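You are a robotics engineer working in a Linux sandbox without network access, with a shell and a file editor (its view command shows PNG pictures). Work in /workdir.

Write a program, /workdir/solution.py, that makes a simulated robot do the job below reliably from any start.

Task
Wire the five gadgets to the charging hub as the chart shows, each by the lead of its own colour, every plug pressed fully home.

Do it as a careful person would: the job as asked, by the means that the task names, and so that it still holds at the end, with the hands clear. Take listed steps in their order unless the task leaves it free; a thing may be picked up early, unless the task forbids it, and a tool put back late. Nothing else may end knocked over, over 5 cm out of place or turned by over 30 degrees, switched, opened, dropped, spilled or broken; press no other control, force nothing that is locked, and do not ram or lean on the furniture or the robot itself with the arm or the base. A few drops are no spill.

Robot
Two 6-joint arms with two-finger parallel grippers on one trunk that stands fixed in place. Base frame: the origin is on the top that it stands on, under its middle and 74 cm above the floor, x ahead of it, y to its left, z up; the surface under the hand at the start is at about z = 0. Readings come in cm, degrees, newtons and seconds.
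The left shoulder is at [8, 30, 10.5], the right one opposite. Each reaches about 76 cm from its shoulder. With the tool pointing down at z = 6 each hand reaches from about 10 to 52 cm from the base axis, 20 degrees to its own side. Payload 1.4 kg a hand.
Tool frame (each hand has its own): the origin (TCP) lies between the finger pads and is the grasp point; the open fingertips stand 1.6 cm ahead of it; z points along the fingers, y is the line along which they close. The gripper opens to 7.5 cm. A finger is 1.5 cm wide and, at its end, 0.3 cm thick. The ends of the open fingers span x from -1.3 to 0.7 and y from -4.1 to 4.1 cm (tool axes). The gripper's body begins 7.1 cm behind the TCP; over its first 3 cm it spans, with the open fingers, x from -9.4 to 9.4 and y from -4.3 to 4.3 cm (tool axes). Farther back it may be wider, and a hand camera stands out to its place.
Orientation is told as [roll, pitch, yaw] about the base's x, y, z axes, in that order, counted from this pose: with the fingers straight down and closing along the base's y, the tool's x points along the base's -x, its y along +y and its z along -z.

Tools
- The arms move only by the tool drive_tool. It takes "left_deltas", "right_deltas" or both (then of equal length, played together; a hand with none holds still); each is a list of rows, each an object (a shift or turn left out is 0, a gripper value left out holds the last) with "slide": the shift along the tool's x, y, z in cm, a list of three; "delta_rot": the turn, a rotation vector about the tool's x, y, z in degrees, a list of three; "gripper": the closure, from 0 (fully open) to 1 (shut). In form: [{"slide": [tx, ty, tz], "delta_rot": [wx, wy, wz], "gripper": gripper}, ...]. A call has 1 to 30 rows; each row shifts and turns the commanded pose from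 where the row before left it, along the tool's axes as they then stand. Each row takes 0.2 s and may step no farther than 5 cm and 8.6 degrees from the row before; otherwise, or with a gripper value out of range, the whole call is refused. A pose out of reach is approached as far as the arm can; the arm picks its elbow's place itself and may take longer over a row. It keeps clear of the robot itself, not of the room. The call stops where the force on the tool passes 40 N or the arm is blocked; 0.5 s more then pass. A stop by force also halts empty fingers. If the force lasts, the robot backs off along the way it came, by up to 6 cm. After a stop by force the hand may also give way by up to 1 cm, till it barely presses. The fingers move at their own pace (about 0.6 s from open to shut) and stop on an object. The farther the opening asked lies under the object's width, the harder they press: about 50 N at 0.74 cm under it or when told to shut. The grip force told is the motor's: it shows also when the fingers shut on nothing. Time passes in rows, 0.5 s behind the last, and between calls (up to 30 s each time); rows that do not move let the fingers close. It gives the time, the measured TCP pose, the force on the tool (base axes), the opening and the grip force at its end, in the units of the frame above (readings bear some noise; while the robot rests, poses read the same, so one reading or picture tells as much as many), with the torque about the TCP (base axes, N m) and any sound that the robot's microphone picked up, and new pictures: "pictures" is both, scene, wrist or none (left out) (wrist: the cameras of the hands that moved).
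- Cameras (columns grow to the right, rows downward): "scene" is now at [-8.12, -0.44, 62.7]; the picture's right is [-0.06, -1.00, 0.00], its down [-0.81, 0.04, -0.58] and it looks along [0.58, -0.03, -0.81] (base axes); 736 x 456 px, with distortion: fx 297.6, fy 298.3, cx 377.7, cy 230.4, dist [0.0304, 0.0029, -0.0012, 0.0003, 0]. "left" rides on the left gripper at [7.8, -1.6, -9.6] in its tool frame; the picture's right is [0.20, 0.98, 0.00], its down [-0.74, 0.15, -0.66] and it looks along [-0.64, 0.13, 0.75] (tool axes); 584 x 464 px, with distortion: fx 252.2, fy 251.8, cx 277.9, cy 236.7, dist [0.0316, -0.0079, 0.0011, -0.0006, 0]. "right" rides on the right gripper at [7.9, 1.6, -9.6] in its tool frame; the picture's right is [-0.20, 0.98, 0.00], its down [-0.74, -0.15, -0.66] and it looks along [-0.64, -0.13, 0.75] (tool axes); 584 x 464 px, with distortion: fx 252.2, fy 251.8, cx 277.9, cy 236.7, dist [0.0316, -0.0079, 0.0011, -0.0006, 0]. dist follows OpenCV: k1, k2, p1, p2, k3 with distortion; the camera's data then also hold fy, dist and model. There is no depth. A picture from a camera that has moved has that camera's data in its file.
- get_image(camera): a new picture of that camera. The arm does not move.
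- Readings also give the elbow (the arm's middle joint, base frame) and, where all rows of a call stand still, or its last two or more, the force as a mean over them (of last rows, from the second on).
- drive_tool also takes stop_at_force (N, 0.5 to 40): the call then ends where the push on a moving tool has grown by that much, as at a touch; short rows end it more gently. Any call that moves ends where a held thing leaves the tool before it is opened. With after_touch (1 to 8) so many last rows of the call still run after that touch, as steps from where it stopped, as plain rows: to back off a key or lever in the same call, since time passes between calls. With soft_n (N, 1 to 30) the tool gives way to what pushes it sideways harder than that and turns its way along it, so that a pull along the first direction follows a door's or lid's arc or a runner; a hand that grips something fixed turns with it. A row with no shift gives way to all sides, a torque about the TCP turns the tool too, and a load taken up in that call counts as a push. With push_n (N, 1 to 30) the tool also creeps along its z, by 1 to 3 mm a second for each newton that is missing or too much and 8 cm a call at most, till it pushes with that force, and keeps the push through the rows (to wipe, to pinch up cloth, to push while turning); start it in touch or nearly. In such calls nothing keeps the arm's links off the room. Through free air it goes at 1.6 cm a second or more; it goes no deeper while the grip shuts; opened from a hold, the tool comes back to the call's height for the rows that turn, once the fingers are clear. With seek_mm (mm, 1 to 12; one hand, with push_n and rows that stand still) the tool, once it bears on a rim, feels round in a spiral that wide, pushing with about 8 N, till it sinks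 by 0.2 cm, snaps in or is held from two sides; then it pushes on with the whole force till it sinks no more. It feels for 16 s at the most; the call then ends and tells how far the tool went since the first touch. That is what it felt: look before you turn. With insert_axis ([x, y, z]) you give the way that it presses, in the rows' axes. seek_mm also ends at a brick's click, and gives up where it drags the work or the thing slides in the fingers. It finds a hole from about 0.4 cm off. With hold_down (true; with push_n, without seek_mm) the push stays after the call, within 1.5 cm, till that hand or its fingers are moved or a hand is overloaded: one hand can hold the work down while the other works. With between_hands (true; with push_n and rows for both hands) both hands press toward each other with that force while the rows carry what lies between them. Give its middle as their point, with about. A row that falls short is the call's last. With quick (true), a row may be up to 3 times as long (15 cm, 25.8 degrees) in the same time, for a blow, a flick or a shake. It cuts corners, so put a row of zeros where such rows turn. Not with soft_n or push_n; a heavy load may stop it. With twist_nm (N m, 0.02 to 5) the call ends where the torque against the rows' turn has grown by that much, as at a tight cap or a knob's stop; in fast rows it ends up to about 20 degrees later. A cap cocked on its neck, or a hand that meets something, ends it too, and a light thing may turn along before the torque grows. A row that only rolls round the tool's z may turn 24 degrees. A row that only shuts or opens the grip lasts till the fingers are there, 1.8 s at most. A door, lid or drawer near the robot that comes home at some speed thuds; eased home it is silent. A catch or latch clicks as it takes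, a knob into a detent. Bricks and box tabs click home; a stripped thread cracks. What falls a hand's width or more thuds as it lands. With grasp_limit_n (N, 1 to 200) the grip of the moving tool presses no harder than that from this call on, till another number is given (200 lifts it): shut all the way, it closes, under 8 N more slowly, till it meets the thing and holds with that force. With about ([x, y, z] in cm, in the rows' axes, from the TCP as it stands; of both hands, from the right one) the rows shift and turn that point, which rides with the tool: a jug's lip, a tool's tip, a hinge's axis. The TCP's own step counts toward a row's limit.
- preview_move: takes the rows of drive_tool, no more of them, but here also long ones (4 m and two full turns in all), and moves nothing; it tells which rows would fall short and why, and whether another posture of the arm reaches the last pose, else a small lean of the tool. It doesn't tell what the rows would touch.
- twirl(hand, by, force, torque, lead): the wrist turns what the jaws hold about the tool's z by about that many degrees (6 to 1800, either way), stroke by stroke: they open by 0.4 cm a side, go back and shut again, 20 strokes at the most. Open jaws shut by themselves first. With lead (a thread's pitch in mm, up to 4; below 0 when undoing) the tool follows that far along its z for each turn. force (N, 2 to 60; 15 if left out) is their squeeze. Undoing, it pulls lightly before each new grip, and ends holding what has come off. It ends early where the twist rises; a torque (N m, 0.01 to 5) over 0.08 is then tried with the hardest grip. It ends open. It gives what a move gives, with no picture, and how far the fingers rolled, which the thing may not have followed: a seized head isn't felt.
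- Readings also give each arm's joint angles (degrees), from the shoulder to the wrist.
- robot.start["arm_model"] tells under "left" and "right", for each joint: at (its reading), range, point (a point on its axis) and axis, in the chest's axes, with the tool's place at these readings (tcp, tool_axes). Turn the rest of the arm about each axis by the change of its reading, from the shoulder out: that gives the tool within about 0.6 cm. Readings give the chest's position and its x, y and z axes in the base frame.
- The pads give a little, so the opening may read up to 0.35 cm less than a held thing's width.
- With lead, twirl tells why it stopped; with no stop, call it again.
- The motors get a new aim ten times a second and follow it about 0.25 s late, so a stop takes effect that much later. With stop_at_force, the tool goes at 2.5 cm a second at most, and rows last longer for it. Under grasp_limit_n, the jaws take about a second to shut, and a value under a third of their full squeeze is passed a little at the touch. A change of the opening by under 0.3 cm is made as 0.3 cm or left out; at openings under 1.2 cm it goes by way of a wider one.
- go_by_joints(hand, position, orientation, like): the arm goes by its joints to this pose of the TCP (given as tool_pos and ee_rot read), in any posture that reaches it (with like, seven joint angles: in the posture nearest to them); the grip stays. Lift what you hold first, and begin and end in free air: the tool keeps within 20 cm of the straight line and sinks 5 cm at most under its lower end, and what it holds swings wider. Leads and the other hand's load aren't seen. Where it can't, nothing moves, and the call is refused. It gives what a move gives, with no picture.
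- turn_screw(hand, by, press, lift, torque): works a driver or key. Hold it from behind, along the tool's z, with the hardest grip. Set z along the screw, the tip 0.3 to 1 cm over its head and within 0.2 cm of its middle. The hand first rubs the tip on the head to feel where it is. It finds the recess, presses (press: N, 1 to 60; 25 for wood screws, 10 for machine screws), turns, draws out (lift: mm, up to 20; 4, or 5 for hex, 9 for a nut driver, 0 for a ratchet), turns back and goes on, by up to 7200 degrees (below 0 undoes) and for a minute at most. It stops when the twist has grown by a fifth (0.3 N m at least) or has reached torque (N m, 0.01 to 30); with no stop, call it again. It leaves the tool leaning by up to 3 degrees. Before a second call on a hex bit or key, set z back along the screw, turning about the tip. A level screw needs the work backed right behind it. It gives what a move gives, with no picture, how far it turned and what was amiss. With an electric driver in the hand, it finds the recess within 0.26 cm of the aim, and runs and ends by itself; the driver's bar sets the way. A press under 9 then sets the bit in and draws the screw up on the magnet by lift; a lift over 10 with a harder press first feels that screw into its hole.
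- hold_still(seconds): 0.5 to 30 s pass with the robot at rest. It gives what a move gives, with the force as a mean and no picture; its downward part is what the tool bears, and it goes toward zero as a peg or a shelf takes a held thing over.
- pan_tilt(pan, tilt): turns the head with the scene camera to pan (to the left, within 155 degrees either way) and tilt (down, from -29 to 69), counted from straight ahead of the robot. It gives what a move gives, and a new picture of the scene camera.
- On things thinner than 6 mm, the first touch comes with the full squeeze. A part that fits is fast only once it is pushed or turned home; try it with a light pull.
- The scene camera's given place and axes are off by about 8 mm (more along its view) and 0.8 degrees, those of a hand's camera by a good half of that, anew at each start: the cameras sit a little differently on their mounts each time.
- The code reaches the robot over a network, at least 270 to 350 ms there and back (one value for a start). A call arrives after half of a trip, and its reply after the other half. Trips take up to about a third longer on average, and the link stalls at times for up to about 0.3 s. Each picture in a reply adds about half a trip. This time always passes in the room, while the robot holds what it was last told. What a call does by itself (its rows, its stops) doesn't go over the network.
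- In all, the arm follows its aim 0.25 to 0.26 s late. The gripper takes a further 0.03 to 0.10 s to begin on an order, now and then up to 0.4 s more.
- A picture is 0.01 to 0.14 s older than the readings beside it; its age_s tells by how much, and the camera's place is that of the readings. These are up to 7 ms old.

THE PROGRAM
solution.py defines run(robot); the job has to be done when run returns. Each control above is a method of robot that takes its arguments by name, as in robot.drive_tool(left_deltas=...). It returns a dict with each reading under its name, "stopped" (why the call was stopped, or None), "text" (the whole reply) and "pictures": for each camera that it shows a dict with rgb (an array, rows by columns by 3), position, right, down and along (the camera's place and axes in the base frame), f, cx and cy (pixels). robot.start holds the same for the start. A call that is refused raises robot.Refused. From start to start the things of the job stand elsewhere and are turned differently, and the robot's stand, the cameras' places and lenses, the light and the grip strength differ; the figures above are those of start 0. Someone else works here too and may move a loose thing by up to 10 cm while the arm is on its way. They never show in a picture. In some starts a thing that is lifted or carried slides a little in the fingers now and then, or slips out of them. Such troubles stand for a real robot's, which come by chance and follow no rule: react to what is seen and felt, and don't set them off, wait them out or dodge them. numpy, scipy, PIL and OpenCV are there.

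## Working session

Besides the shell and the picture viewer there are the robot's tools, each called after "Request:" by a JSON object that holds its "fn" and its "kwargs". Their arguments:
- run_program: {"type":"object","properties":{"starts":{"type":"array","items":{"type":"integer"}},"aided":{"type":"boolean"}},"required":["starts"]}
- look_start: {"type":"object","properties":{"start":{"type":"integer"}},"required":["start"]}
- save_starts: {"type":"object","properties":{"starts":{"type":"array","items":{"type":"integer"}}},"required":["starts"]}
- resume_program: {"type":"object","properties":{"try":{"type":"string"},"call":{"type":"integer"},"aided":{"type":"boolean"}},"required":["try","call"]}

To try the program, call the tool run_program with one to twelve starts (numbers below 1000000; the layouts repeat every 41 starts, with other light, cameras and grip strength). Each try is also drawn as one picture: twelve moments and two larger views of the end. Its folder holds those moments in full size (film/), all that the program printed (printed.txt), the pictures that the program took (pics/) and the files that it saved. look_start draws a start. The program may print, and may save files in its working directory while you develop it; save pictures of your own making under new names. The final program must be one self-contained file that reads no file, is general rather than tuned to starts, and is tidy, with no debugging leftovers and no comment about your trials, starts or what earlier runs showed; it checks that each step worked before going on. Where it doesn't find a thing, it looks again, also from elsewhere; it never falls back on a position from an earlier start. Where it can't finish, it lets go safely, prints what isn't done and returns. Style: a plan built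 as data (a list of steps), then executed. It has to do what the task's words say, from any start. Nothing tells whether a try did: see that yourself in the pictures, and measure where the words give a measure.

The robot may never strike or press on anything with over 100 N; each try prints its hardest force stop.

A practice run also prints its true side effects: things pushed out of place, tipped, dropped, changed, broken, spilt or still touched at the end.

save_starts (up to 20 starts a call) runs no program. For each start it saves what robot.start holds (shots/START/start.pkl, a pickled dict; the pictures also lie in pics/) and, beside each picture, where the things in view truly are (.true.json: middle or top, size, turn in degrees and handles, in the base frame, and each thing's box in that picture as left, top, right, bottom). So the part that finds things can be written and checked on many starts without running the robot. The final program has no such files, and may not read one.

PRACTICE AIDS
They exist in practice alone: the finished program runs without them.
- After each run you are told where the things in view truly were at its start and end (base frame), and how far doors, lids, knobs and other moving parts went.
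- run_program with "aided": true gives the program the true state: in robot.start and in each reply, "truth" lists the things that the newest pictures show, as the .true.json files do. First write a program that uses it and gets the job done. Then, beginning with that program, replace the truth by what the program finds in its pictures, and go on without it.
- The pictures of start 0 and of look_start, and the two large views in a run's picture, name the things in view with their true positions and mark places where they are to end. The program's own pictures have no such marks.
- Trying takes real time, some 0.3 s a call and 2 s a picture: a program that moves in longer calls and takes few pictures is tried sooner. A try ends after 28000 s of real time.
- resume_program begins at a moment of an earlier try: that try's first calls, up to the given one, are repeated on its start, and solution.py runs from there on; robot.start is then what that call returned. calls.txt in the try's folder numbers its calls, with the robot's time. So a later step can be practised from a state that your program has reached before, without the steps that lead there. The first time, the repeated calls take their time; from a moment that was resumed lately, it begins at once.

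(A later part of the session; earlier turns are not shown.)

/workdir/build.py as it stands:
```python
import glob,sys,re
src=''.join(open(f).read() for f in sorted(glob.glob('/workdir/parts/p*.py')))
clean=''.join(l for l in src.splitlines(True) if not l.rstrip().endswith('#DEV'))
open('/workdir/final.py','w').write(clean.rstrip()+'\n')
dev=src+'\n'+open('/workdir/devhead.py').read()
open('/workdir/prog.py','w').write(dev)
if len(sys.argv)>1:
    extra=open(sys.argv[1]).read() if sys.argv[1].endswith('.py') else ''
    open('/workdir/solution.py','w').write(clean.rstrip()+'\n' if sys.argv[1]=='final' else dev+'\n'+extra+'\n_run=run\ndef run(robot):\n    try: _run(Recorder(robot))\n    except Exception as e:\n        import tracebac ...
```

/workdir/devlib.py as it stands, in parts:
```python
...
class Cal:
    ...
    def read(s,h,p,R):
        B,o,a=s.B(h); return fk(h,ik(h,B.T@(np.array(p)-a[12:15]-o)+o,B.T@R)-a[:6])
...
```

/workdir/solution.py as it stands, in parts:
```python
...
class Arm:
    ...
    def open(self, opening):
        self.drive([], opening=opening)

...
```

```bash
cd /workdir && cat parts/p8b_plugs.py parts/p9_run.py
```

```text
# ---------------------------------------------------------------- plugging in

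FIRM_TILT = 55  # a flatter hand presses harder for the same load on the wrist
FEEL = 2.5
WRIST_LAG = 27.0  # the robot takes an arm for blocked when a joint lags much more than this
SEARCH = ((0, 0), (0, 0), (0, -0.3), (0, 0.3), (0.3, 0), (-0.3, 0), (0, -0.6), (0, 0.6), (0, 0))


class Fitting:
    """A plug in the hand before its socket."""

    def __init__(self, station, arm, colour, end, tilt):
        self.station, self.arm, self.colour = station, arm, colour
        self.shape = plug_shape(colour, end)
        self.body, self.pose, self.socket = station.socket(colour, end)
        self.heading = self.pose[2]
        self.held = held_as_planned(self.shape, tilt)
        self.bias = np.zeros(2)  # by how much the tip comes to rest beside its aim
        self.snaps_before = station.snaps

    @property
    def plug(self):
        position, axes = self.arm.pose
        return position + axes @ self.held[0], axes @ self.held[1]

    @property
    def tip(self):
        """Where the metal tip is from the socket's mouth: inward, to the left and up."""
        place, axes = self.plug
        return (place + self.shape.tip * axes[:, 0] - self.socket) @ rz(self.heading)

    @property
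    def snapped(self):
        return self.station.snaps > self.snaps_before

    @property
    def gives_way(self):
        """Whether the tip has gone deeper than the socket is, so that the gadget must be sliding."""
        return self.tip[0] > self.shape.tip + 1.2

    @property
    def lookout(self):
        return self.tool(self.shape.tip - STAND_OFF, (0, LOOK_RISE))

    def tool(self, depth, offset=(0, 0)):
        return facing(self.socket, self.heading, self.held, self.shape.tip - depth, *offset)

    def command(self, depth, offset, force):
        """The joint command that puts the tip there and pushes straight inward with this force."""
        q = self.arm.model.joints(*self.tool(depth, offset - self.bias))
        if q is None:
            raise Trouble(f"the {self.arm.hand} arm cannot reach the socket")
        return q + self.arm.middle_lead + self.arm.model.lead_for_force(q, force * along(self.heading), self.held[0])

    def check_grip(self):
        if abs(self.arm.opening + 0.1 - self.shape.width) > 0.25:
            raise Trouble(f"the {self.colour} plug has slipped")

    def allow_for_droop(self, droop):
        """Takes it that the tip hangs so much lower than the handle's rear, as far as a flatter hand can make up for it."""
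        place, axes = self.held
        pitch = np.clip(np.degrees(droop / (self.shape.length + self.shape.tip)), 0, max(FIRM_TILT - tilt_of(axes.T), 0))
        self.held = place + self.shape.length * axes @ (ry(pitch)[:, 0] - along(0)), axes @ ry(pitch)

    def see_plug(self):
        """Finds the handle's rear between the fingers.  If it is high, the cord had lifted it while the nose lay on the table."""
        self.check_grip()
        view, _ = self.arm.look()
        shift, fit = find_held(view, colour_shares(view, self.socket - [10, 0, 0], 12), self.colour, self.shape, self.plug)
        if fit > 0.35:
            self.held = self.held[0] + self.held[1][:, 1:] @ shift, self.held[1]
            self.allow_for_droop(shift[1] - 0.3)

    def see_socket(self, within):
        """Corrects the socket's place by the lettering round it; False if that is not seen so near its supposed place."""
        view, hidden = self.arm.look()
        place, axes = self.plug
        plugs = [place + block(-3.6, 0, self.shape.width, -0.6, 0.6) @ axes.T, *plugs_in(self.station)]
        shift, fit = find_face(view, hidden | covered(view, plugs, 1), self.body, self.pose)
        note("face", shift, round(float(fit), 2), self.tip)  #DEV
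        if fit < 0.45 or np.hypot(*shift[1:]) > within:
            return False
        self.pose, self.socket = self.pose + shift * [1, 1, 0], self.socket + shift * [1, 1, 0]
        self.socket[2] = SOCKET_HEIGHT + shift[2]
        return True

    def touch(self):
        """Sets the tip on the face just above the socket, which tells how deep the plug sits in the fingers."""
        self.arm.move(*self.tool(-1.5), step=1.5, look=True)
        self.see_socket(0.5)
        self.arm.move(*self.tool(-0.4, (0, 0.45)), step=0.8)
        self.arm.drive([self.command(0, np.array([0, 0.45]), FEEL)], step=0.5)
        for _ in range(3):
            if self.arm.exerted(along(self.heading), self.held[0]) > 0.6 * FEEL:
                break
            self.arm.drive([self.command(self.tip[0] + 0.2, np.array([0, 0.45]), FEEL)], step=0.5)
        self.arm.drive([self.command(self.tip[0], np.array([0, 0.55]), FEEL)], step=0.5, look=True)
        self.see_socket(0.4)
        note("touch", self.tip, self.arm.force)  #DEV
        if abs(self.tip[0]) > 1.3:
            raise Trouble(f"the {self.colour} plug does not meet the {self.body.name} where it should")
        self.held = self.held[0] - self.tip[0] * self.held[1][:, 0], self.held[1]

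    def find_mouth(self):
        """Rubs the tip over the face in shrinking circles till it sinks in or no longer follows the circles' centre."""
        last_aim, last_tip = np.zeros(2), np.full(2, np.inf)
        for centre in np.array(SEARCH, float):
            circles = [centre + radius * along(60 * k)[:2] for k, radius in enumerate(np.linspace(0.9, 0.25, 24))]
            self.arm.drive([self.command(0, offset, FEEL) for offset in (*circles, centre)], step=0)
            note("spiral", centre, self.bias, self.tip, self.arm.force)  #DEV
            caught = distance(centre - self.bias, last_aim) > 0.25 and distance(self.tip[1:], last_tip) < 0.08
            if self.tip[0] > 0.1 or caught:
                return
            last_aim, last_tip = centre - self.bias, self.tip[1:]
            self.bias += 0.8 * (self.tip[1:] - centre)

    def straighten(self, leeway):
        """A tip that enters the mouth only with the handle held high droops: the hand turns about it till the plug is level."""
        if self.tip[2] > leeway + 0.15:
            self.allow_for_droop(self.tip[2] - leeway)
            self.arm.drive([self.command(self.tip[0], self.tip[1:], FEEL)], step=0.6)
            note("straightened", tilt_of(self.held[1].T), self.tip)  #DEV

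    def press(self):
        """Presses harder and harder, with a wiggle against jamming, till the plug snaps home."""
        per_newton = abs(self.arm.model.lead_for_force(self.arm.q, along(self.heading), self.held[0])).max()
        hardest = min((WRIST_LAG - 1) / per_newton, 28)
        centre, last = 0.5 * self.tip[1:], FEEL
        for force in (11, 17, hardest, hardest):
            depth = self.tip[0] + 0.02 * (force - last) + 0.1
            self.arm.drive([self.command(depth, centre + 0.5 * along(60 * k)[:2], min(last + 1.5 * k, force))
                            for k in range(12)] + [self.command(depth, centre, force)], step=0)
            note("press", round(force, 1), self.tip, self.arm.force, self.snapped)  #DEV
            last = force
            if self.snapped or self.gives_way:
                break
        self.arm.drive([self.command(self.tip[0] - 0.025 * last, centre, FEEL)], step=2.0)
        note("eased", self.tip, self.arm.force)  #DEV

    def regrip(self, tilt):
        """Takes a plug that sticks in its socket anew, with more of the fingers on it."""
        depth, offset = self.tip[0], self.tip[1:]
        self.arm.drive([self.command(depth, offset + self.bias, 0)], opening=self.shape.width + 0.8, still=2)
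        axes = aim(0, tilt)
        self.held = (np.array([1.75, 0, 0.9]) + axes @ FINGER_HEEL) @ axes, axes.T
        self.arm.settle(*self.tool(depth, offset), within=0.12, step=1.0)
        self.arm.shut()
        self.check_grip()

    def seat(self):
        """Presses the plug home.  One that sticks is taken anew: steeply if it has to be levelled, else with a flatter hand."""
        self.straighten(0.2)
        self.press()
        for _ in range(2):
            if self.snapped or self.gives_way or self.tip[0] < 0.2:
                break
            self.regrip(PLUG_TILT if self.tip[2] > 0.25 else FIRM_TILT)
            self.straighten(-0.15)
            self.press()

    def withdraw(self):
        """Wiggles the plug out and backs off.  Gives False if it stays stuck."""
        for force in (-8, -14, -20) if self.tip[0] > 0.2 else (0,):
            centre, depth = self.tip[1:], self.tip[0]
            self.arm.drive([self.command(depth - 0.1 * k, centre + 0.4 * along(60 * k)[:2], force * k / 8) for k in range(1, 9)], step=0)
            note("pulled", force, self.tip, self.arm.force)  #DEV
            if self.tip[0] < -0.5 or not force:
                self.arm.move(*self.tool(-STAND_OFF), step=1.5)
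                return True
        return False

    def release(self):
        self.arm.drive([self.command(self.tip[0], self.tip[1:] + self.bias, 0)], opening=self.shape.width + 1.2, still=3)
        position, axes = self.arm.pose
        lifted = position + 3 * UP - 0.5 * along(self.heading), axes
        self.arm.follow(self.arm.straight(lifted) + self.arm.straight((position + 7 * UP - 4 * along(self.heading), axes), lifted),
                        step=1.5)


def insert(station, arm, colour, end):
    fitting = Fitting(station, arm, colour, end, tilt_of(arm.pose[1]))
    carry_plug(station, arm, fitting.lookout)
    if not fitting.see_socket(1.4):
        raise Trouble(f"the {fitting.body.name} is no longer where it was")
    arm.move(*viewpoint(arm, fitting.socket, fitting.heading, fitting.held), step=2.0, look=True)
    fitting.see_plug()
    with contextlib.suppress(Trouble):
        fitting.touch()
        fitting.find_mouth()
        fitting.seat()
    if not fitting.snapped:
        if fitting.withdraw():
            raise Trouble(f"the {colour} plug does not go into the {fitting.body.name}")
        station.stuck.append((colour, end))
    station.plugged.append((colour, end))
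    fitting.release()


def press_again(station, arm, colour, end):
    """Takes a plug in its socket once more and presses it.  If it is not there, it has to be plugged in anew."""
    fitting = Fitting(station, arm, colour, end, PLUG_TILT)
    arm.travel(arm.model.joints(*fitting.lookout), station.room(), opening=fitting.shape.width + 1.2, look=True)
    if not fitting.see_socket(1.4):
        raise Trouble(f"the {fitting.body.name} is no longer where it was")
    for rise in (2.5, -0.3):
        arm.settle(*fitting.tool(fitting.shape.tip - 0.4, (0, rise)), within=0.12, step=1.5)
    if fitting.tip[2] > 0.5:
        raise Trouble("something holds the hand up")
    fitting.held = fitting.held[0] + 0.3 * fitting.held[1][:, 2], fitting.held[1]
    arm.shut()
    note("AGAIN", colour, end, arm.opening)  #DEV
    if arm.opening < 0.8:
        station.plugged.remove((colour, end))
    else:
        with contextlib.suppress(Trouble):
            fitting.press()
    fitting.release()


def make_handy(station, colour, end, pose):
    """Shifts a plug toward where it can be taken from behind, by the gentlest means at hand.  Gives False if there is none."""
    return (relay(station, colour, end, pose, (0, 9, -9))
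            or abs(pose[2]) > 100 and relay(station, colour, end, pose, (0, 9, -9), part_way=True)
            or tug(station, colour, end) or relay(station, colour, end, pose, (17, -17)))


def make_ready(station, colour, end):
    """Looks round and, if this socket is out of place or out of reach, stands its gadget or all of them against the rail."""
    survey_plugs(station)
    for colours in ([colour], GADGETS):
        slot = slots(station)[colour]
        moved = astray(station, {colour: slot}) and not stands_at(station, colour, slot, 1.5 if end == "gadget" else 12)
        if moved or not arms_for_socket(station, colour, end):
            with contextlib.suppress(Trouble):
                stand_gadgets(station, colours)
            station.let_go()
            survey_plugs(station)


def connect(station, colour, end):
    """Plugs one end of a lead into its socket; if need be, the plug is first laid where it can be taken from behind."""
    lay_outs = 0 if is_begun(station, colour) or is_arched(station, colour) else 2
    for _ in range(6):
        make_ready(station, colour, end)
        pose, arms = station.loose[colour].get(end), arms_for_socket(station, colour, end)
        if not arms:
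            raise Trouble(f"no arm gets at the {end}'s socket for the {colour} lead")
        arms = [arm for arm in arms if pose is not None and can_take(arm, pose, plug_hold(), station.room(floor=-5), 4)]
        blocked = pose is None or was_missed(station, colour, pose) or lies_under(station, colour, end, pose)
        handy = arms and not blocked  #DEV
        if pose is not None and lay_outs: note("STATE", colour, pose, bool(handy), round(float(crowding(station, colour, pose, BY_HANDLE, 2.0)), 2), would_kink(station, colour, end, pose), is_crossed(station, colour), station.loose[colour].get(other_end(end)))  #DEV
        if lay_outs and lay_out(station, colour, end, disorder(station, colour, end, arms and not blocked)):
            lay_outs -= 1
            continue
        if blocked and tug(station, colour, end) or pose is not None and not arms and make_handy(station, colour, end, pose):
            continue
        if not arms:
            raise Trouble(f"no hand can get at the {colour} plug for the {end}")
        note("TAKE", colour, end, pose, arms[0].hand)  #DEV
        if take_plug(station, arms[0], colour, end, pose, plug_hold()):
            return insert(station, arms[0], colour, end)
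        station.on_top = None
        station.on_edge.append((colour, pose))
        plan = plan_relay(station, colour, end, pose, [(arms[0], plug_hold())], stretch=True)
        if lay_outs or not plan:
            station.misses.append((colour, pose))
            station.let_go()
        else:
            note("STRETCH", plan[3])  #DEV
            station.on_edge.append((colour, plan[-1]))
            lay_down(station, colour, end, *plan)
    raise Trouble(f"the {colour} plug does not lie as it should")


def stand_unplugged(station):
    stand_gadgets(station, [colour for colour in GADGETS if (colour, "gadget") not in set(station.plugged) - set(station.stuck)])


def connect_arched(station):
    """Plugs in the leads that arch over a gadget as they lie.  Once it is down, the arch would roll the plug onto its edge."""
    for colour in GADGETS:
        if not is_begun(station, colour) and is_arched(station, colour):
            stand_gadgets(station, [colour])
            connect(station, colour, "gadget")


def check_plugs(station):
    """Feels for the plugs whose sockets look empty and, while a snap is missing, for the others: first for those that stuck."""
    survey_plugs(station)
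    for plug in sorted(station.plugged[::-1], key=lambda plug: plug not in station.stuck):
        for arm in arms_for_socket(station, *plug)[:1 + (plug in station.stuck)]:
            if plug in station.plugged and (is_empty(station, *plug) or not station.all_home):
                try:
                    press_again(station, arm, *plug)
                except Trouble:
                    station.let_go()
                survey_plugs(station)
    if not station.all_home:
        raise Trouble("a plug has not been heard to snap home")


# ---------------------------------------------------------------- the plan

@dataclass(frozen=True)
class Step:
    title: str
    action: object
    arguments: tuple = ()


PREPARATION = [Step("fold the arms out of the way", Station.fold_arms),
               Step("find the hub", Station.find_hub),
               Step("read the chart", Station.read_chart),
               Step("calibrate the arms", Station.calibrate),
               Step("find the gadgets and the leads", survey_plugs)]
TIDYING = [Step("draw the leads off the gadgets", free_leads),
           Step("plug in the leads that arch over a gadget", connect_arched),
           Step("stand the gadgets against the rail", stand_unplugged)]
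CLOSING = [Step("check that every plug is home", check_plugs),
           Step("take the hands clear", survey_plugs)]
ROUNDS = 3
TRIES = 4


def wiring_plan(station):
    """The plugging steps that are still to do: first for a lead that is begun, then for those nearest to the sockets.

    The gadget's plug lies on the sockets' side of its hairpin.  Taking it first opens the hairpin; the other would flip it over.
    """
    def rank(colour):
        return not is_begun(station, colour), -max((pose[0] for pose in station.loose[colour].values()), default=0)

    return [Step(f"plug the {colour} lead into {target}", connect, (colour, end)) for colour in sorted(GADGETS, key=rank)
            for end, target in (("gadget", f"the {GADGETS[colour].name}"), ("hub", f"port {station.ports[colour]}"))
            if (colour, end) not in station.plugged]


def works(station, step):
    """Runs a step.  After trouble the hands let go and it is tried again."""
    for _ in range(TRIES):
        try:
            note("STEP", step.title)  #DEV
            step.action(station, *step.arguments)
            return True
        except Trouble as trouble:
            print(f"Could not {step.title}: {trouble}.")
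            note("TROUBLE", trouble)  #DEV
            station.let_go()
    return False


def wire(station):
    """Runs the wiring plan, which is put in order anew after every step, and again for what is left.  Gives what stays undone."""
    for _ in range(ROUNDS):
        put_off = []
        for step in TIDYING:
            works(station, step)
        while plan := [step for step in wiring_plan(station) if step not in put_off]:
            if works(station, plan[0]):
                put_off = [step for step in put_off if step.arguments[0] != plan[0].arguments[0]]
            else:
                put_off.append(plan[0])
        undone = [step for step in CLOSING if not works(station, step)] + wiring_plan(station)
        if not undone:
            break
    return undone


def run(robot):
    station = Station(robot)
    if all(works(station, step) for step in PREPARATION):
        undone = [step.title for step in wire(station)]
    else:
        undone = ["wire the gadgets"]
    print("Not done: " + "; ".join(undone) if undone else "All five gadgets are wired to the hub.")
```

```bash
cd /workdir && python3 build.py dev && python3 -c "import ast;ast.parse(open('solution.py').read())" && cp -r parts parts_056
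```

```text
(no output)
```

Request:
{"fn": "run_program", "kwargs": {"starts": [411,423,448,437,417,430,431,436,443,447,413,427]}}

```text
start 411: the program ran to its end; ended at 1212 s after 454 calls; force stops 0; side effects: none; picture: runs/056_start411/film.png
truly, at the start (base frame, cm): red lead middle [9.7, 54.9, 0.2]; red wide plug middle [12.1, 68.3, 0.5], turned -19.0 degrees; red small plug middle [16.3, 66.8, 0.6], turned -19.0 degrees; blue lead middle [35.6, 73.6, 0.2]; blue wide plug middle [39.0, 83.1, 0.5], turned -32.0 degrees; blue small plug middle [42.7, 80.6, 0.5], turned -32.0 degrees; white lead middle [27.5, 40.5, 0.2]; white wide plug middle [27.8, 50.6, 0.5], turned -14.0 degrees; white small plug middle [32.1, 49.4, 0.5], turned -14.0 degrees; yellow lead middle [19.4, 14.4, 0.2]; yellow wide plug middle [13.7, 27.2, 0.5], turned 15.0 degrees; yellow small plug middle [18.0, 28.4, 0.6], turned 15.0 degrees; green lead middle [36.4, 10.0, 0.2]; green wide plug middle [36.3, 22.6, 0.5], turned 29.0 degrees; green small plug middle [40.2, 24.6, 0.5], turned 29.0 degrees; wifi router middle [47.6, 27.4, 7.3], turned -91.0 degrees
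truly, at the end (base frame, cm): red lead middle [34.8, 54.0, 2.7]; red wide plug middle [42.0, 44.5, 2.9], turned -90.0 degrees; red small plug middle [44.2, 70.1, 2.8], turned -90.0 degrees; blue lead middle [33.3, 55.5, 1.5]; blue wide plug middle [42.0, 51.7, 2.8], turned -91.0 degrees; blue small plug middle [41.5, 60.6, 2.8], turned -87.0 degrees; white lead middle [33.3, 31.8, 1.4]; white wide plug middle [42.0, 37.3, 2.8], turned -90.0 degrees; white small plug middle [43.5, 27.3, 2.8], turned -90.0 degrees; yellow lead middle [30.9, 32.1, 1.3]; yellow wide plug middle [42.0, 48.1, 2.8], turned -90.0 degrees; yellow small plug middle [41.8, 16.3, 2.8], turned -89.0 degrees; green lead middle [33.7, 25.0, 2.0]; green wide plug middle [42.0, 40.8, 2.8], turned -88.0 degrees; green small plug middle [41.2, 5.3, 2.8], turned -90.0 degrees
All five gadgets are wired to the hub.

start 423: the program ran to its end; ended at 1312 s after 500 calls; force stops 1, the hardest at 40 N; side effects: none; picture: runs/056_start423/film.png
truly, at the start (base frame, cm): red lead middle [12.6, 56.6, 0.2]; red wide plug middle [9.1, 69.7, 0.5], turned 6.0 degrees; red small plug middle [13.5, 70.2, 0.6], turned 5.0 degrees; blue lead middle [34.4, 66.8, 0.2]; blue wide plug middle [30.6, 76.2, 0.5], turned 9.0 degrees; blue small plug middle [35.0, 76.8, 0.5], turned 9.0 degrees; white lead middle [27.9, 40.5, 0.2]; white wide plug middle [21.6, 48.3, 0.5], turned 26.0 degrees; white small plug middle [25.6, 50.2, 0.5], turned 26.0 degrees; yellow lead middle [22.1, 6.9, 0.2]; yellow wide plug middle [22.9, 20.9, 0.5], turned -12.0 degrees; yellow small plug middle [27.2, 20.0, 0.6], turned -12.0 degrees; green lead middle [32.8, 13.4, 0.2]; green wide plug middle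 [31.6, 28.1, 0.5], turned 2.0 degrees; green small plug middle [36.0, 28.2, 0.5], turned 2.0 degrees; wifi router middle [38.1, 38.3, 7.3], turned -57.0 degrees
truly, at the end (base frame, cm): red lead middle [35.8, 56.7, 2.1]; red wide plug middle [42.0, 44.5, 2.9], turned -90.0 degrees; red small plug middle [44.2, 73.8, 2.8], turned -89.0 degrees; blue lead middle [33.3, 56.5, 1.4]; blue wide plug middle [42.0, 51.7, 2.8], turned -91.0 degrees; blue small plug middle [41.5, 61.9, 2.8], turned -86.0 degrees; white lead middle [33.2, 32.2, 1.6]; white wide plug middle [42.0, 37.3, 2.9], turned -90.0 degrees; white small plug middle [43.5, 28.5, 2.8], turned -90.0 degrees; yellow lead middle [31.5, 32.1, 1.6]; yellow wide plug middle [42.0, 48.1, 2.8], turned -90.0 degrees; yellow small plug middle [42.0, 17.9, 2.8], turned -90.0 degrees; green lead middle [30.6, 23.0, 0.9]; green wide plug middle [42.0, 40.9, 2.7], turned -89.0 degrees; green small plug middle [41.2, 5.1, 2.8], turned -90.0 degrees
All five gadgets are wired to the hub.

start 448: the program ran to its end; ended at 1257 s after 479 calls; force stops 0; side effects: none; picture: runs/056_start448/film.png
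truly, at the start (base frame, cm): red lead middle [8.3, 60.6, 0.2]; red wide plug middle [9.8, 74.1, 0.5], turned -16.0 degrees; red small plug middle [14.0, 72.9, 0.6], turned -16.0 degrees; blue lead middle [29.9, 59.3, 0.2]; blue wide plug middle [27.6, 69.1, 0.5], turned 0.0 degrees; blue small plug middle [32.0, 69.0, 0.5], turned 0.0 degrees; white lead middle [30.9, 31.4, 0.2]; white wide plug middle [31.8, 39.1, 0.5], turned 14.0 degrees; white small plug middle [36.0, 40.0, 0.5], turned 14.0 degrees; yellow lead middle [19.6, 2.5, 0.3]; yellow wide plug middle [22.7, 16.5, 0.5], turned -20.0 degrees; yellow small plug middle [26.2, 14.6, 0.6], turned -24.0 degrees; green lead middle [26.8, 14.4, 0.2]; green wide plug middle [31.8, 28.7, 0.5], turned -28.0 degrees; green small plug middle [35.6, 26.4, 0.5], turned -28.0 degrees; wifi router middle [42.6, 28.4, 7.3], turned -92.0 degrees
truly, at the end (base frame, cm): red lead middle [38.1, 56.6, 1.7]; red wide plug middle [42.0, 44.5, 2.8], turned -90.0 degrees; red small plug middle [44.2, 73.1, 2.8], turned -89.0 degrees; blue lead middle [36.0, 52.4, 1.7]; blue wide plug middle [42.0, 51.7, 2.8], turned -90.0 degrees; blue small plug middle [41.5, 60.8, 2.8], turned -89.0 degrees; white lead middle [38.0, 37.8, 1.9]; white wide plug middle [42.0, 37.3, 2.9], turned -90.0 degrees; white small plug middle [43.5, 28.2, 2.8], turned -91.0 degrees; yellow lead middle [30.8, 32.7, 1.2]; yellow wide plug middle [42.0, 48.1, 2.8], turned -89.0 degrees; yellow small plug middle [42.0, 17.9, 2.8], turned -90.0 degrees; green lead middle [31.1, 21.4, 0.9]; green wide plug middle [42.0, 40.9, 2.8], turned -89.0 degrees; green small plug middle [41.2, 4.1, 2.8], turned -92.0 degrees
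All five gadgets are wired to the hub.

start 437: the program ran to its end; ended at 1398 s after 524 calls; force stops 0; side effects: none; picture: runs/056_start437/film.png
truly, at the start (base frame, cm): red lead middle [31.8, 32.4, 0.2]; red wide plug middle [32.7, 42.1, 0.5], turned 32.0 degrees; red small plug middle [36.5, 44.5, 0.6], turned 32.0 degrees; blue lead middle [30.2, 16.8, 0.2]; blue wide plug middle [30.9, 26.9, 0.5], turned -17.0 degrees; blue small plug middle [35.1, 25.5, 0.5], turned -17.0 degrees; white lead middle [35.8, -1.8, 0.2]; white wide plug middle [33.6, 8.1, 0.5], turned 0.0 degrees; white small plug middle [38.0, 8.0, 0.5], turned 0.0 degrees; yellow lead middle [24.3, -31.2, 0.4]; yellow wide plug middle [18.7, -18.3, 0.5], turned 15.0 degrees; yellow small plug middle [23.0, -17.2, 0.6], turned 14.0 degrees; green lead middle [28.1, -24.6, 0.3]; green wide plug middle [31.4, -10.1, 0.5], turned -21.0 degrees; green small plug middle [35.5, -11.6, 0.5], turned -21.0 degrees; pocket radio middle [44.1, 33.7, 4.3], turned -99.0 degrees
truly, at the end (base frame, cm): red lead middle [36.6, 18.0, 1.2]; red wide plug middle [41.9, 4.5, 2.7], turned -90.0 degrees; red small plug middle [44.1, 33.5, 2.8], turned -89.0 degrees; blue lead middle [33.2, 16.3, 1.5]; blue wide plug middle [42.0, 11.7, 2.8], turned -90.0 degrees; blue small plug middle [41.5, 21.2, 2.8], turned -89.0 degrees; white lead middle [33.3, -7.8, 1.3]; white wide plug middle [42.0, -2.7, 2.8], turned -89.0 degrees; white small plug middle [43.5, -11.5, 2.8], turned -91.0 degrees; yellow lead middle [33.0, -7.4, 1.8]; yellow wide plug middle [42.0, 8.1, 2.8], turned 91.0 degrees; yellow small plug middle [42.0, -22.5, 2.8], turned 90.0 degrees; green lead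 middle [30.1, -16.8, 1.4]; green wide plug middle [42.0, 0.9, 2.8], turned -89.0 degrees; green small plug middle [41.2, -34.0, 2.8], turned -91.0 degrees
All five gadgets are wired to the hub.

start 417: the program ran to its end; ended at 1227 s after 468 calls; force stops 0; side effects: none; picture: runs/056_start417/film.png
truly, at the start (base frame, cm): red lead middle [24.4, 23.4, 0.2]; red wide plug middle [19.4, 35.4, 0.5], turned 24.0 degrees; red small plug middle [23.4, 37.2, 0.6], turned 24.0 degrees; blue lead middle [32.0, 17.8, 0.3]; blue wide plug middle [28.5, 25.9, 0.5], turned 10.0 degrees; blue small plug middle [32.8, 26.5, 0.5], turned 10.0 degrees; white lead middle [27.5, -12.7, 0.2]; white wide plug middle [28.4, -2.7, 0.5], turned -15.0 degrees; white small plug middle [32.6, -4.0, 0.5], turned -15.0 degrees; yellow lead middle [29.6, -35.3, 0.3]; yellow wide plug middle [27.0, -21.4, 0.5], turned 2.0 degrees; yellow small plug middle [31.4, -21.3, 0.6], turned 2.0 degrees; green lead middle [32.1, -26.2, 0.3]; green wide plug middle [31.8, -11.3, 0.5], turned -4.0 degrees; green small plug middle [36.2, -11.7, 0.5], turned -4.0 degrees; pocket radio middle [42.8, 24.5, 4.3], turned -78.0 degrees
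truly, at the end (base frame, cm): red lead middle [32.9, 18.2, 2.3]; red wide plug middle [41.9, 4.5, 2.9], turned -90.0 degrees; red small plug middle [44.2, 30.3, 2.8], turned -89.0 degrees; blue lead middle [34.9, 14.6, 1.7]; blue wide plug middle [42.0, 11.7, 2.8], turned -90.0 degrees; blue small plug middle [41.5, 20.5, 2.8], turned -89.0 degrees; white lead middle [33.3, -8.3, 1.5]; white wide plug middle [42.0, -2.7, 2.8], turned -90.0 degrees; white small plug middle [43.5, -13.1, 2.8], turned -90.0 degrees; yellow lead middle [31.4, -9.1, 1.0]; yellow wide plug middle [42.0, 8.1, 2.8], turned -90.0 degrees; yellow small plug middle [42.0, -24.0, 2.8], turned -90.0 degrees; green lead middle [30.5, -15.8, 1.1]; green wide plug middle [42.0, 0.9, 2.8], turned -90.0 degrees; green small plug middle [41.2, -35.0, 2.8], turned -91.0 degrees
All five gadgets are wired to the hub.

start 430: the program ran to its end; ended at 1493 s after 572 calls; force stops 0; side effects: none; picture: runs/056_start430/film.png
truly, at the start (base frame, cm): red lead middle [26.8, 24.7, 0.2]; red wide plug middle [22.6, 36.5, 0.5], turned 29.0 degrees; red small plug middle [26.4, 38.6, 0.6], turned 29.0 degrees; blue lead middle [31.3, 13.3, 0.2]; blue wide plug middle [31.4, 23.4, 0.5], turned -13.0 degrees; blue small plug middle [35.7, 22.3, 0.5], turned -13.0 degrees; white lead middle [29.0, -11.1, 0.2]; white wide plug middle [25.3, -1.7, 0.5], turned 9.0 degrees; white small plug middle [29.7, -1.1, 0.5], turned 9.0 degrees; yellow lead middle [21.2, -26.4, 0.2]; yellow wide plug middle [15.5, -13.5, 0.5], turned 15.0 degrees; yellow small plug middle [19.7, -12.4, 0.6], turned 15.0 degrees; green lead middle [33.4, -27.2, 0.3]; green wide plug middle [30.0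, -12.6, 0.6], turned 4.0 degrees; green small plug middle [34.4, -12.2, 0.5], turned 5.0 degrees; pocket radio middle [46.2, 33.4, 4.3], turned -86.0 degrees
truly, at the end (base frame, cm): red lead middle [33.7, 19.2, 2.4]; red wide plug middle [42.0, 4.5, 2.8], turned -91.0 degrees; red small plug middle [44.2, 33.4, 2.8], turned -89.0 degrees; blue lead middle [33.1, 15.7, 2.0]; blue wide plug middle [42.0, 11.7, 2.8], turned -91.0 degrees; blue small plug middle [41.5, 20.6, 2.8], turned -89.0 degrees; white lead middle [33.4, -8.5, 1.4]; white wide plug middle [42.0, -2.7, 2.8], turned -90.0 degrees; white small plug middle [43.5, -12.1, 2.8], turned -90.0 degrees; yellow lead middle [30.9, -8.0, 1.4]; yellow wide plug middle [42.0, 8.1, 2.9], turned -89.0 degrees; yellow small plug middle [41.8, -24.0, 2.8], turned -90.0 degrees; green lead middle [30.6, -17.4, 1.0]; green wide plug middle [42.0, 0.9, 2.8], turned -89.0 degrees; green small plug middle [41.2, -36.0, 2.8], turned -94.0 degrees
All five gadgets are wired to the hub.

start 431: the program ran to its end; ended at 1343 s after 522 calls; force stops 0; side effects: none; picture: runs/056_start431/film.png
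truly, at the start (base frame, cm): red lead middle [14.6, 15.8, 0.2]; red wide plug middle [21.1, 27.7, 0.5], turned -38.0 degrees; red small plug middle [24.6, 25.0, 0.6], turned -38.0 degrees; blue lead middle [32.1, 12.7, 0.2]; blue wide plug middle [32.0, 22.8, 0.5], turned -12.0 degrees; blue small plug middle [36.3, 21.7, 0.5], turned -12.0 degrees; white lead middle [32.5, -10.8, 0.2]; white wide plug middle [32.6, -0.7, 0.5], turned -13.0 degrees; white small plug middle [36.9, -1.8, 0.5], turned -13.0 degrees; yellow lead middle [19.2, -37.1, 0.2]; yellow wide plug middle [15.8, -23.5, 0.5], turned 5.0 degrees; yellow small plug middle [20.1, -23.1, 0.6], turned 5.0 degrees; green lead middle [35.9, -27.9, 0.2]; green wide plug middle [36.3, -13.7, 0.5], turned 5.0 degrees; green small plug middle [40.6, -13.4, 0.5], turned 5.0 degrees; wifi router middle [48.1, -22.2, 7.3], turned -90.0 degrees
truly, at the end (base frame, cm): red lead middle [33.9, 9.3, 2.0]; red wide plug middle [42.0, -5.5, 2.7], turned -91.0 degrees; red small plug middle [44.1, 23.0, 2.7], turned -89.0 degrees; blue lead middle [33.2, 5.6, 1.4]; blue wide plug middle [42.0, 1.7, 2.8], turned -90.0 degrees; blue small plug middle [41.5, 10.4, 2.8], turned -88.0 degrees; white lead middle [33.3, -18.3, 1.5]; white wide plug middle [42.0, -12.7, 2.9], turned -90.0 degrees; white small plug middle [43.5, -22.1, 2.8], turned -90.0 degrees; yellow lead middle [30.8, -17.5, 1.3]; yellow wide plug middle [42.0, -1.9, 2.8], turned -90.0 degrees; yellow small plug middle [42.0, -33.0, 2.8], turned -90.0 degrees; green lead middle [30.0, -25.6, 1.1]; green wide plug middle [42.0, -9.1, 2.8], turned -89.0 degrees; green small plug middle [41.2, -43.7, 2.8], turned -91.0 degrees
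All five gadgets are wired to the hub.

start 436: the program ran to its end; ended at 1092 s after 422 calls; force stops 0; side effects: none; picture: runs/056_start436/film.png
truly, at the start (base frame, cm): red lead middle [19.7, 26.5, 0.2]; blue lead middle [34.9, 31.1, 0.2]; blue wide plug middle [30.5, 38.7, 0.5], turned 39.0 degrees; blue small plug middle [34.0, 41.3, 0.5], turned 39.0 degrees; white lead middle [26.2, 0.5, 0.3]; white wide plug middle [30.2, 7.5, 0.5], turned -13.0 degrees; white small plug middle [34.5, 6.3, 0.5], turned -13.0 degrees; yellow lead middle [20.1, -8.7, 0.2]; yellow wide plug middle [12.2, 2.9, 0.5], turned 26.0 degrees; yellow small plug middle [16.1, 4.8, 0.6], turned 26.0 degrees; green lead middle [29.8, -16.3, 0.2]; green wide plug middle [27.9, -1.4, 0.5], turned -1.0 degrees; green small plug middle [32.3, -1.6, 0.5], turned -1.0 degrees; battery pack middle [41.8, 29.0, 6.9], turned -60.0 degrees; mosquito trap middle [45.3, -24.4, 6.8], turned -91.0 degrees; emergency lantern middle [44.6, -14.1, 7.5], turned -89.0 degrees
truly, at the end (base frame, cm): red lead middle [33.8, 26.2, 2.7]; red wide plug middle [42.0, 14.5, 2.8], turned -90.0 degrees; red small plug middle [44.2, 42.2, 2.8], turned -90.0 degrees; blue lead middle [33.3, 25.3, 1.2]; blue wide plug middle [42.0, 21.7, 2.8], turned -90.0 degrees; blue small plug middle [41.5, 30.7, 2.8], turned -89.0 degrees; white lead middle [33.9, 3.9, 1.3]; white wide plug middle [42.0, 7.3, 2.8], turned -89.0 degrees; white small plug middle [43.5, -2.4, 2.8], turned -88.0 degrees; yellow lead middle [31.0, 1.9, 1.2]; yellow wide plug middle [42.0, 18.1, 2.8], turned -90.0 degrees; yellow small plug middle [41.9, -14.1, 2.8], turned -90.0 degrees; green lead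 middle [30.1, -6.3, 1.1]; green wide plug middle [42.0, 10.9, 2.8], turned -90.0 degrees; green small plug middle [41.2, -24.3, 2.8], turned -91.0 degrees
All five gadgets are wired to the hub.

start 443: the program ran to its end; ended at 1271 s after 480 calls; force stops 0; side effects: none; picture: runs/056_start443/film.png
truly, at the start (base frame, cm): red lead middle [19.3, 24.8, 0.2]; blue lead middle [34.2, 30.5, 0.2]; blue wide plug middle [31.0, 40.1, 0.5], turned 6.0 degrees; blue small plug middle [35.4, 40.4, 0.5], turned 6.0 degrees; white lead middle [31.1, 9.9, 0.2]; white wide plug middle [26.5, 18.6, 0.5], turned 21.0 degrees; white small plug middle [30.7, 20.0, 0.5], turned 21.0 degrees; yellow lead middle [9.6, -7.4, 0.2]; yellow wide plug middle [12.1, 6.5, 0.5], turned -19.0 degrees; yellow small plug middle [16.3, 5.0, 0.6], turned -19.0 degrees; green lead middle [34.8, -18.7, 0.2]; green wide plug middle [33.9, -4.7, 0.5], turned 14.0 degrees; green small plug middle [38.2, -3.8, 0.5], turned 14.0 degrees; battery pack middle [43.2, 29.1, 6.9], turned -100.0 degrees; mosquito trap middle [40.7, -25.2, 6.8], turned -103.0 degrees; pocket radio middle [46.0, 41.8, 4.3], turned -105.0 degrees
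truly, at the end (base frame, cm): red lead middle [34.0, 25.6, 3.0]; red wide plug middle [42.0, 14.5, 2.9], turned -90.0 degrees; red small plug middle [44.1, 41.6, 2.8], turned -90.0 degrees; blue lead middle [33.2, 25.7, 1.4]; blue wide plug middle [42.0, 21.7, 2.8], turned -91.0 degrees; blue small plug middle [41.5, 30.6, 2.8], turned -90.0 degrees; white lead middle [33.3, 3.3, 1.4]; white wide plug middle [42.0, 7.3, 2.8], turned -90.0 degrees; white small plug middle [43.5, -1.8, 2.8], turned -90.0 degrees; yellow lead middle [31.0, 1.0, 1.3]; yellow wide plug middle [42.0, 18.1, 2.9], turned -90.0 degrees; yellow small plug middle [42.0, -12.4, 2.8], turned -89.0 degrees; green lead middle [31.4, -6.5, 1.2]; green wide plug middle [42.0, 10.8, 2.8], turned -89.0 degrees; green small plug middle [41.2, -24.8, 2.8], turned -92.0 degrees
All five gadgets are wired to the hub.

start 447: the program ran to its end; ended at 1008 s after 391 calls; force stops 0; side effects: none; picture: runs/056_start447/film.png
truly, at the start (base frame, cm): red lead middle [27.4, 52.7, 0.5]; red wide plug middle [33.3, 64.7, 0.5], turned -36.0 degrees; red small plug middle [36.9, 62.1, 0.6], turned -36.0 degrees; blue lead middle [29.0, 46.3, 0.2]; blue wide plug middle [33.1, 55.5, 0.5], turned -37.0 degrees; blue small plug middle [36.5, 52.8, 0.5], turned -37.0 degrees; white lead middle [26.0, 13.4, 0.2]; white wide plug middle [24.2, 23.1, 0.5], turned 4.0 degrees; white small plug middle [28.6, 23.2, 0.5], turned 4.0 degrees; yellow lead middle [13.2, -5.8, 0.2]; yellow wide plug middle [15.3, 8.1, 0.5], turned -18.0 degrees; yellow small plug middle [19.5, 6.7, 0.6], turned -18.0 degrees; green lead middle [26.3, -3.5, 0.2]; green wide plug middle [29.4, 11.2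, 0.5], turned -20.0 degrees; green small plug middle [33.5, 9.5, 0.5], turned -20.0 degrees; battery pack middle [46.2, 41.0, 6.9], turned -83.0 degrees
truly, at the end (base frame, cm): red lead middle [34.9, 38.5, 1.7]; red wide plug middle [42.0, 24.6, 2.8], turned -94.0 degrees; red small plug middle [44.2, 52.4, 2.8], turned -89.0 degrees; blue lead middle [33.1, 36.9, 1.5]; blue wide plug middle [42.0, 31.7, 2.8], turned -90.0 degrees; blue small plug middle [41.5, 41.1, 2.8], turned -90.0 degrees; white lead middle [33.2, 12.6, 1.5]; white wide plug middle [42.0, 17.3, 2.8], turned -90.0 degrees; white small plug middle [43.5, 8.2, 2.8], turned -90.0 degrees; yellow lead middle [30.7, 12.6, 1.2]; yellow wide plug middle [42.0, 28.1, 2.8], turned -90.0 degrees; yellow small plug middle [42.0, -2.7, 2.8], turned -90.0 degrees; green lead middle [30.5, 2.8, 1.0]; green wide plug middle [42.0, 20.9, 2.8], turned -89.0 degrees; green small plug middle [41.2, -15.5, 2.8], turned -90.0 degrees
All five gadgets are wired to the hub.

start 413: the program ran to its end; ended at 1159 s after 458 calls; force stops 0; side effects: none; picture: runs/056_start413/film.png
truly, at the start (base frame, cm): red lead middle [26.6, 28.3, 0.2]; red wide plug middle [28.5, 41.7, 0.5], turned -17.0 degrees; red small plug middle [32.7, 40.5, 0.6], turned -17.0 degrees; blue lead middle [35.8, 15.1, 0.2]; blue wide plug middle [31.1, 24.1, 0.5], turned 15.0 degrees; blue small plug middle [35.4, 25.1, 0.5], turned 15.0 degrees; white lead middle [28.0, 1.1, 0.2]; white wide plug middle [28.2, 11.2, 0.5], turned -13.0 degrees; white small plug middle [32.4, 10.1, 0.5], turned -13.0 degrees; yellow lead middle [22.5, -30.9, 0.4]; yellow wide plug middle [18.2, -17.5, 0.5],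 turned 11.0 degrees; yellow small plug middle [21.5, -17.0, 0.6], turned 9.0 degrees; green lead middle [26.2, -26.5, 0.3]; green wide plug middle [30.4, -12.2, 0.5], turned -21.0 degrees; green small plug middle [34.2, -13.9, 0.5], turned -30.0 degrees; emergency lantern middle [46.6, -23.3, 7.5], turned -88.0 degrees
truly, at the end (base frame, cm): red lead middle [33.8, 18.7, 2.6]; red wide plug middle [42.0, 4.5, 2.8], turned -90.0 degrees; red small plug middle [44.2, 34.7, 2.8], turned -89.0 degrees; blue lead middle [33.5, 15.6, 2.3]; blue wide plug middle [42.0, 11.7, 2.8], turned -90.0 degrees; blue small plug middle [41.5, 21.4, 2.8], turned -89.0 degrees; white lead middle [33.2, -7.9, 1.6]; white wide plug middle [42.0, -2.7, 2.9], turned -89.0 degrees; white small plug middle [43.5, -12.0, 2.8], turned -90.0 degrees; yellow lead middle [30.8, -7.8, 1.5]; yellow wide plug middle [42.0, 8.1, 2.9], turned -90.0 degrees; yellow small plug middle [42.0, -23.1, 2.8], turned -90.0 degrees; green lead middle [30.4, -17.3, 0.9]; green wide plug middle [42.0, 0.8, 2.8], turned -89.0 degrees; green small plug middle [41.2, -35.2, 2.8], turned -94.0 degrees
All five gadgets are wired to the hub.

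start 427: the program ran to its end; ended at 1076 s after 403 calls; force stops 0; side effects: none; picture: runs/056_start427/film.png
truly, at the start (base frame, cm): red lead middle [32.4, 20.4, 0.2]; red wide plug middle [29.7, 33.7, 0.5], turned 2.0 degrees; red small plug middle [34.1, 33.9, 0.6], turned 2.0 degrees; blue lead middle [29.8, 4.1, 0.3]; blue wide plug middle [27.1, 13.9, 0.5], turned 3.0 degrees; blue small plug middle [31.5, 13.9, 0.5], turned 2.0 degrees; white lead middle [23.1, -15.9, 0.2]; white wide plug middle [22.8, -5.8, 0.5], turned -11.0 degrees; white small plug middle [27.1, -6.7, 0.5], turned -11.0 degrees; yellow lead middle [17.6, -32.9, 0.2]; yellow wide plug middle [14.1, -19.2, 0.5], turned 5.0 degrees; yellow small plug middle [18.5, -18.8, 0.6], turned 5.0 degrees; green lead middle [36.7, -32.7, 0.2]; green wide plug middle [33.2, -19.2, 0.5], turned 25.0 degrees; green small plug middle [37.2, -17.4, 0.5], turned 25.0 degrees; pocket radio middle [44.2, 23.4, 4.3], turned -96.0 degrees
truly, at the end (base frame, cm): red lead middle [36.8, 8.9, 1.6]; red wide plug middle [42.0, -5.5, 2.8], turned -90.0 degrees; red small plug middle [44.1, 23.4, 2.8], turned -89.0 degrees; blue lead middle [33.1, 5.8, 1.6]; blue wide plug middle [42.0, 1.7, 2.9], turned -91.0 degrees; blue small plug middle [41.5, 10.4, 2.8], turned -89.0 degrees; white lead middle [33.2, -18.2, 1.7]; white wide plug middle [42.0, -12.7, 2.9], turned -90.0 degrees; white small plug middle [43.5, -22.2, 2.8], turned -91.0 degrees; yellow lead middle [30.7, -17.3, 1.2]; yellow wide plug middle [42.0, -1.9, 2.8], turned -90.0 degrees; yellow small plug middle [42.0, -32.6, 2.8], turned -90.0 degrees; green lead middle [30.2, -25.9, 1.0]; green wide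 plug middle [42.0, -9.1, 2.8], turned -90.0 degrees; green small plug middle [41.2, -44.0, 2.8], turned -90.0 degrees
All five gadgets are wired to the hub.
```

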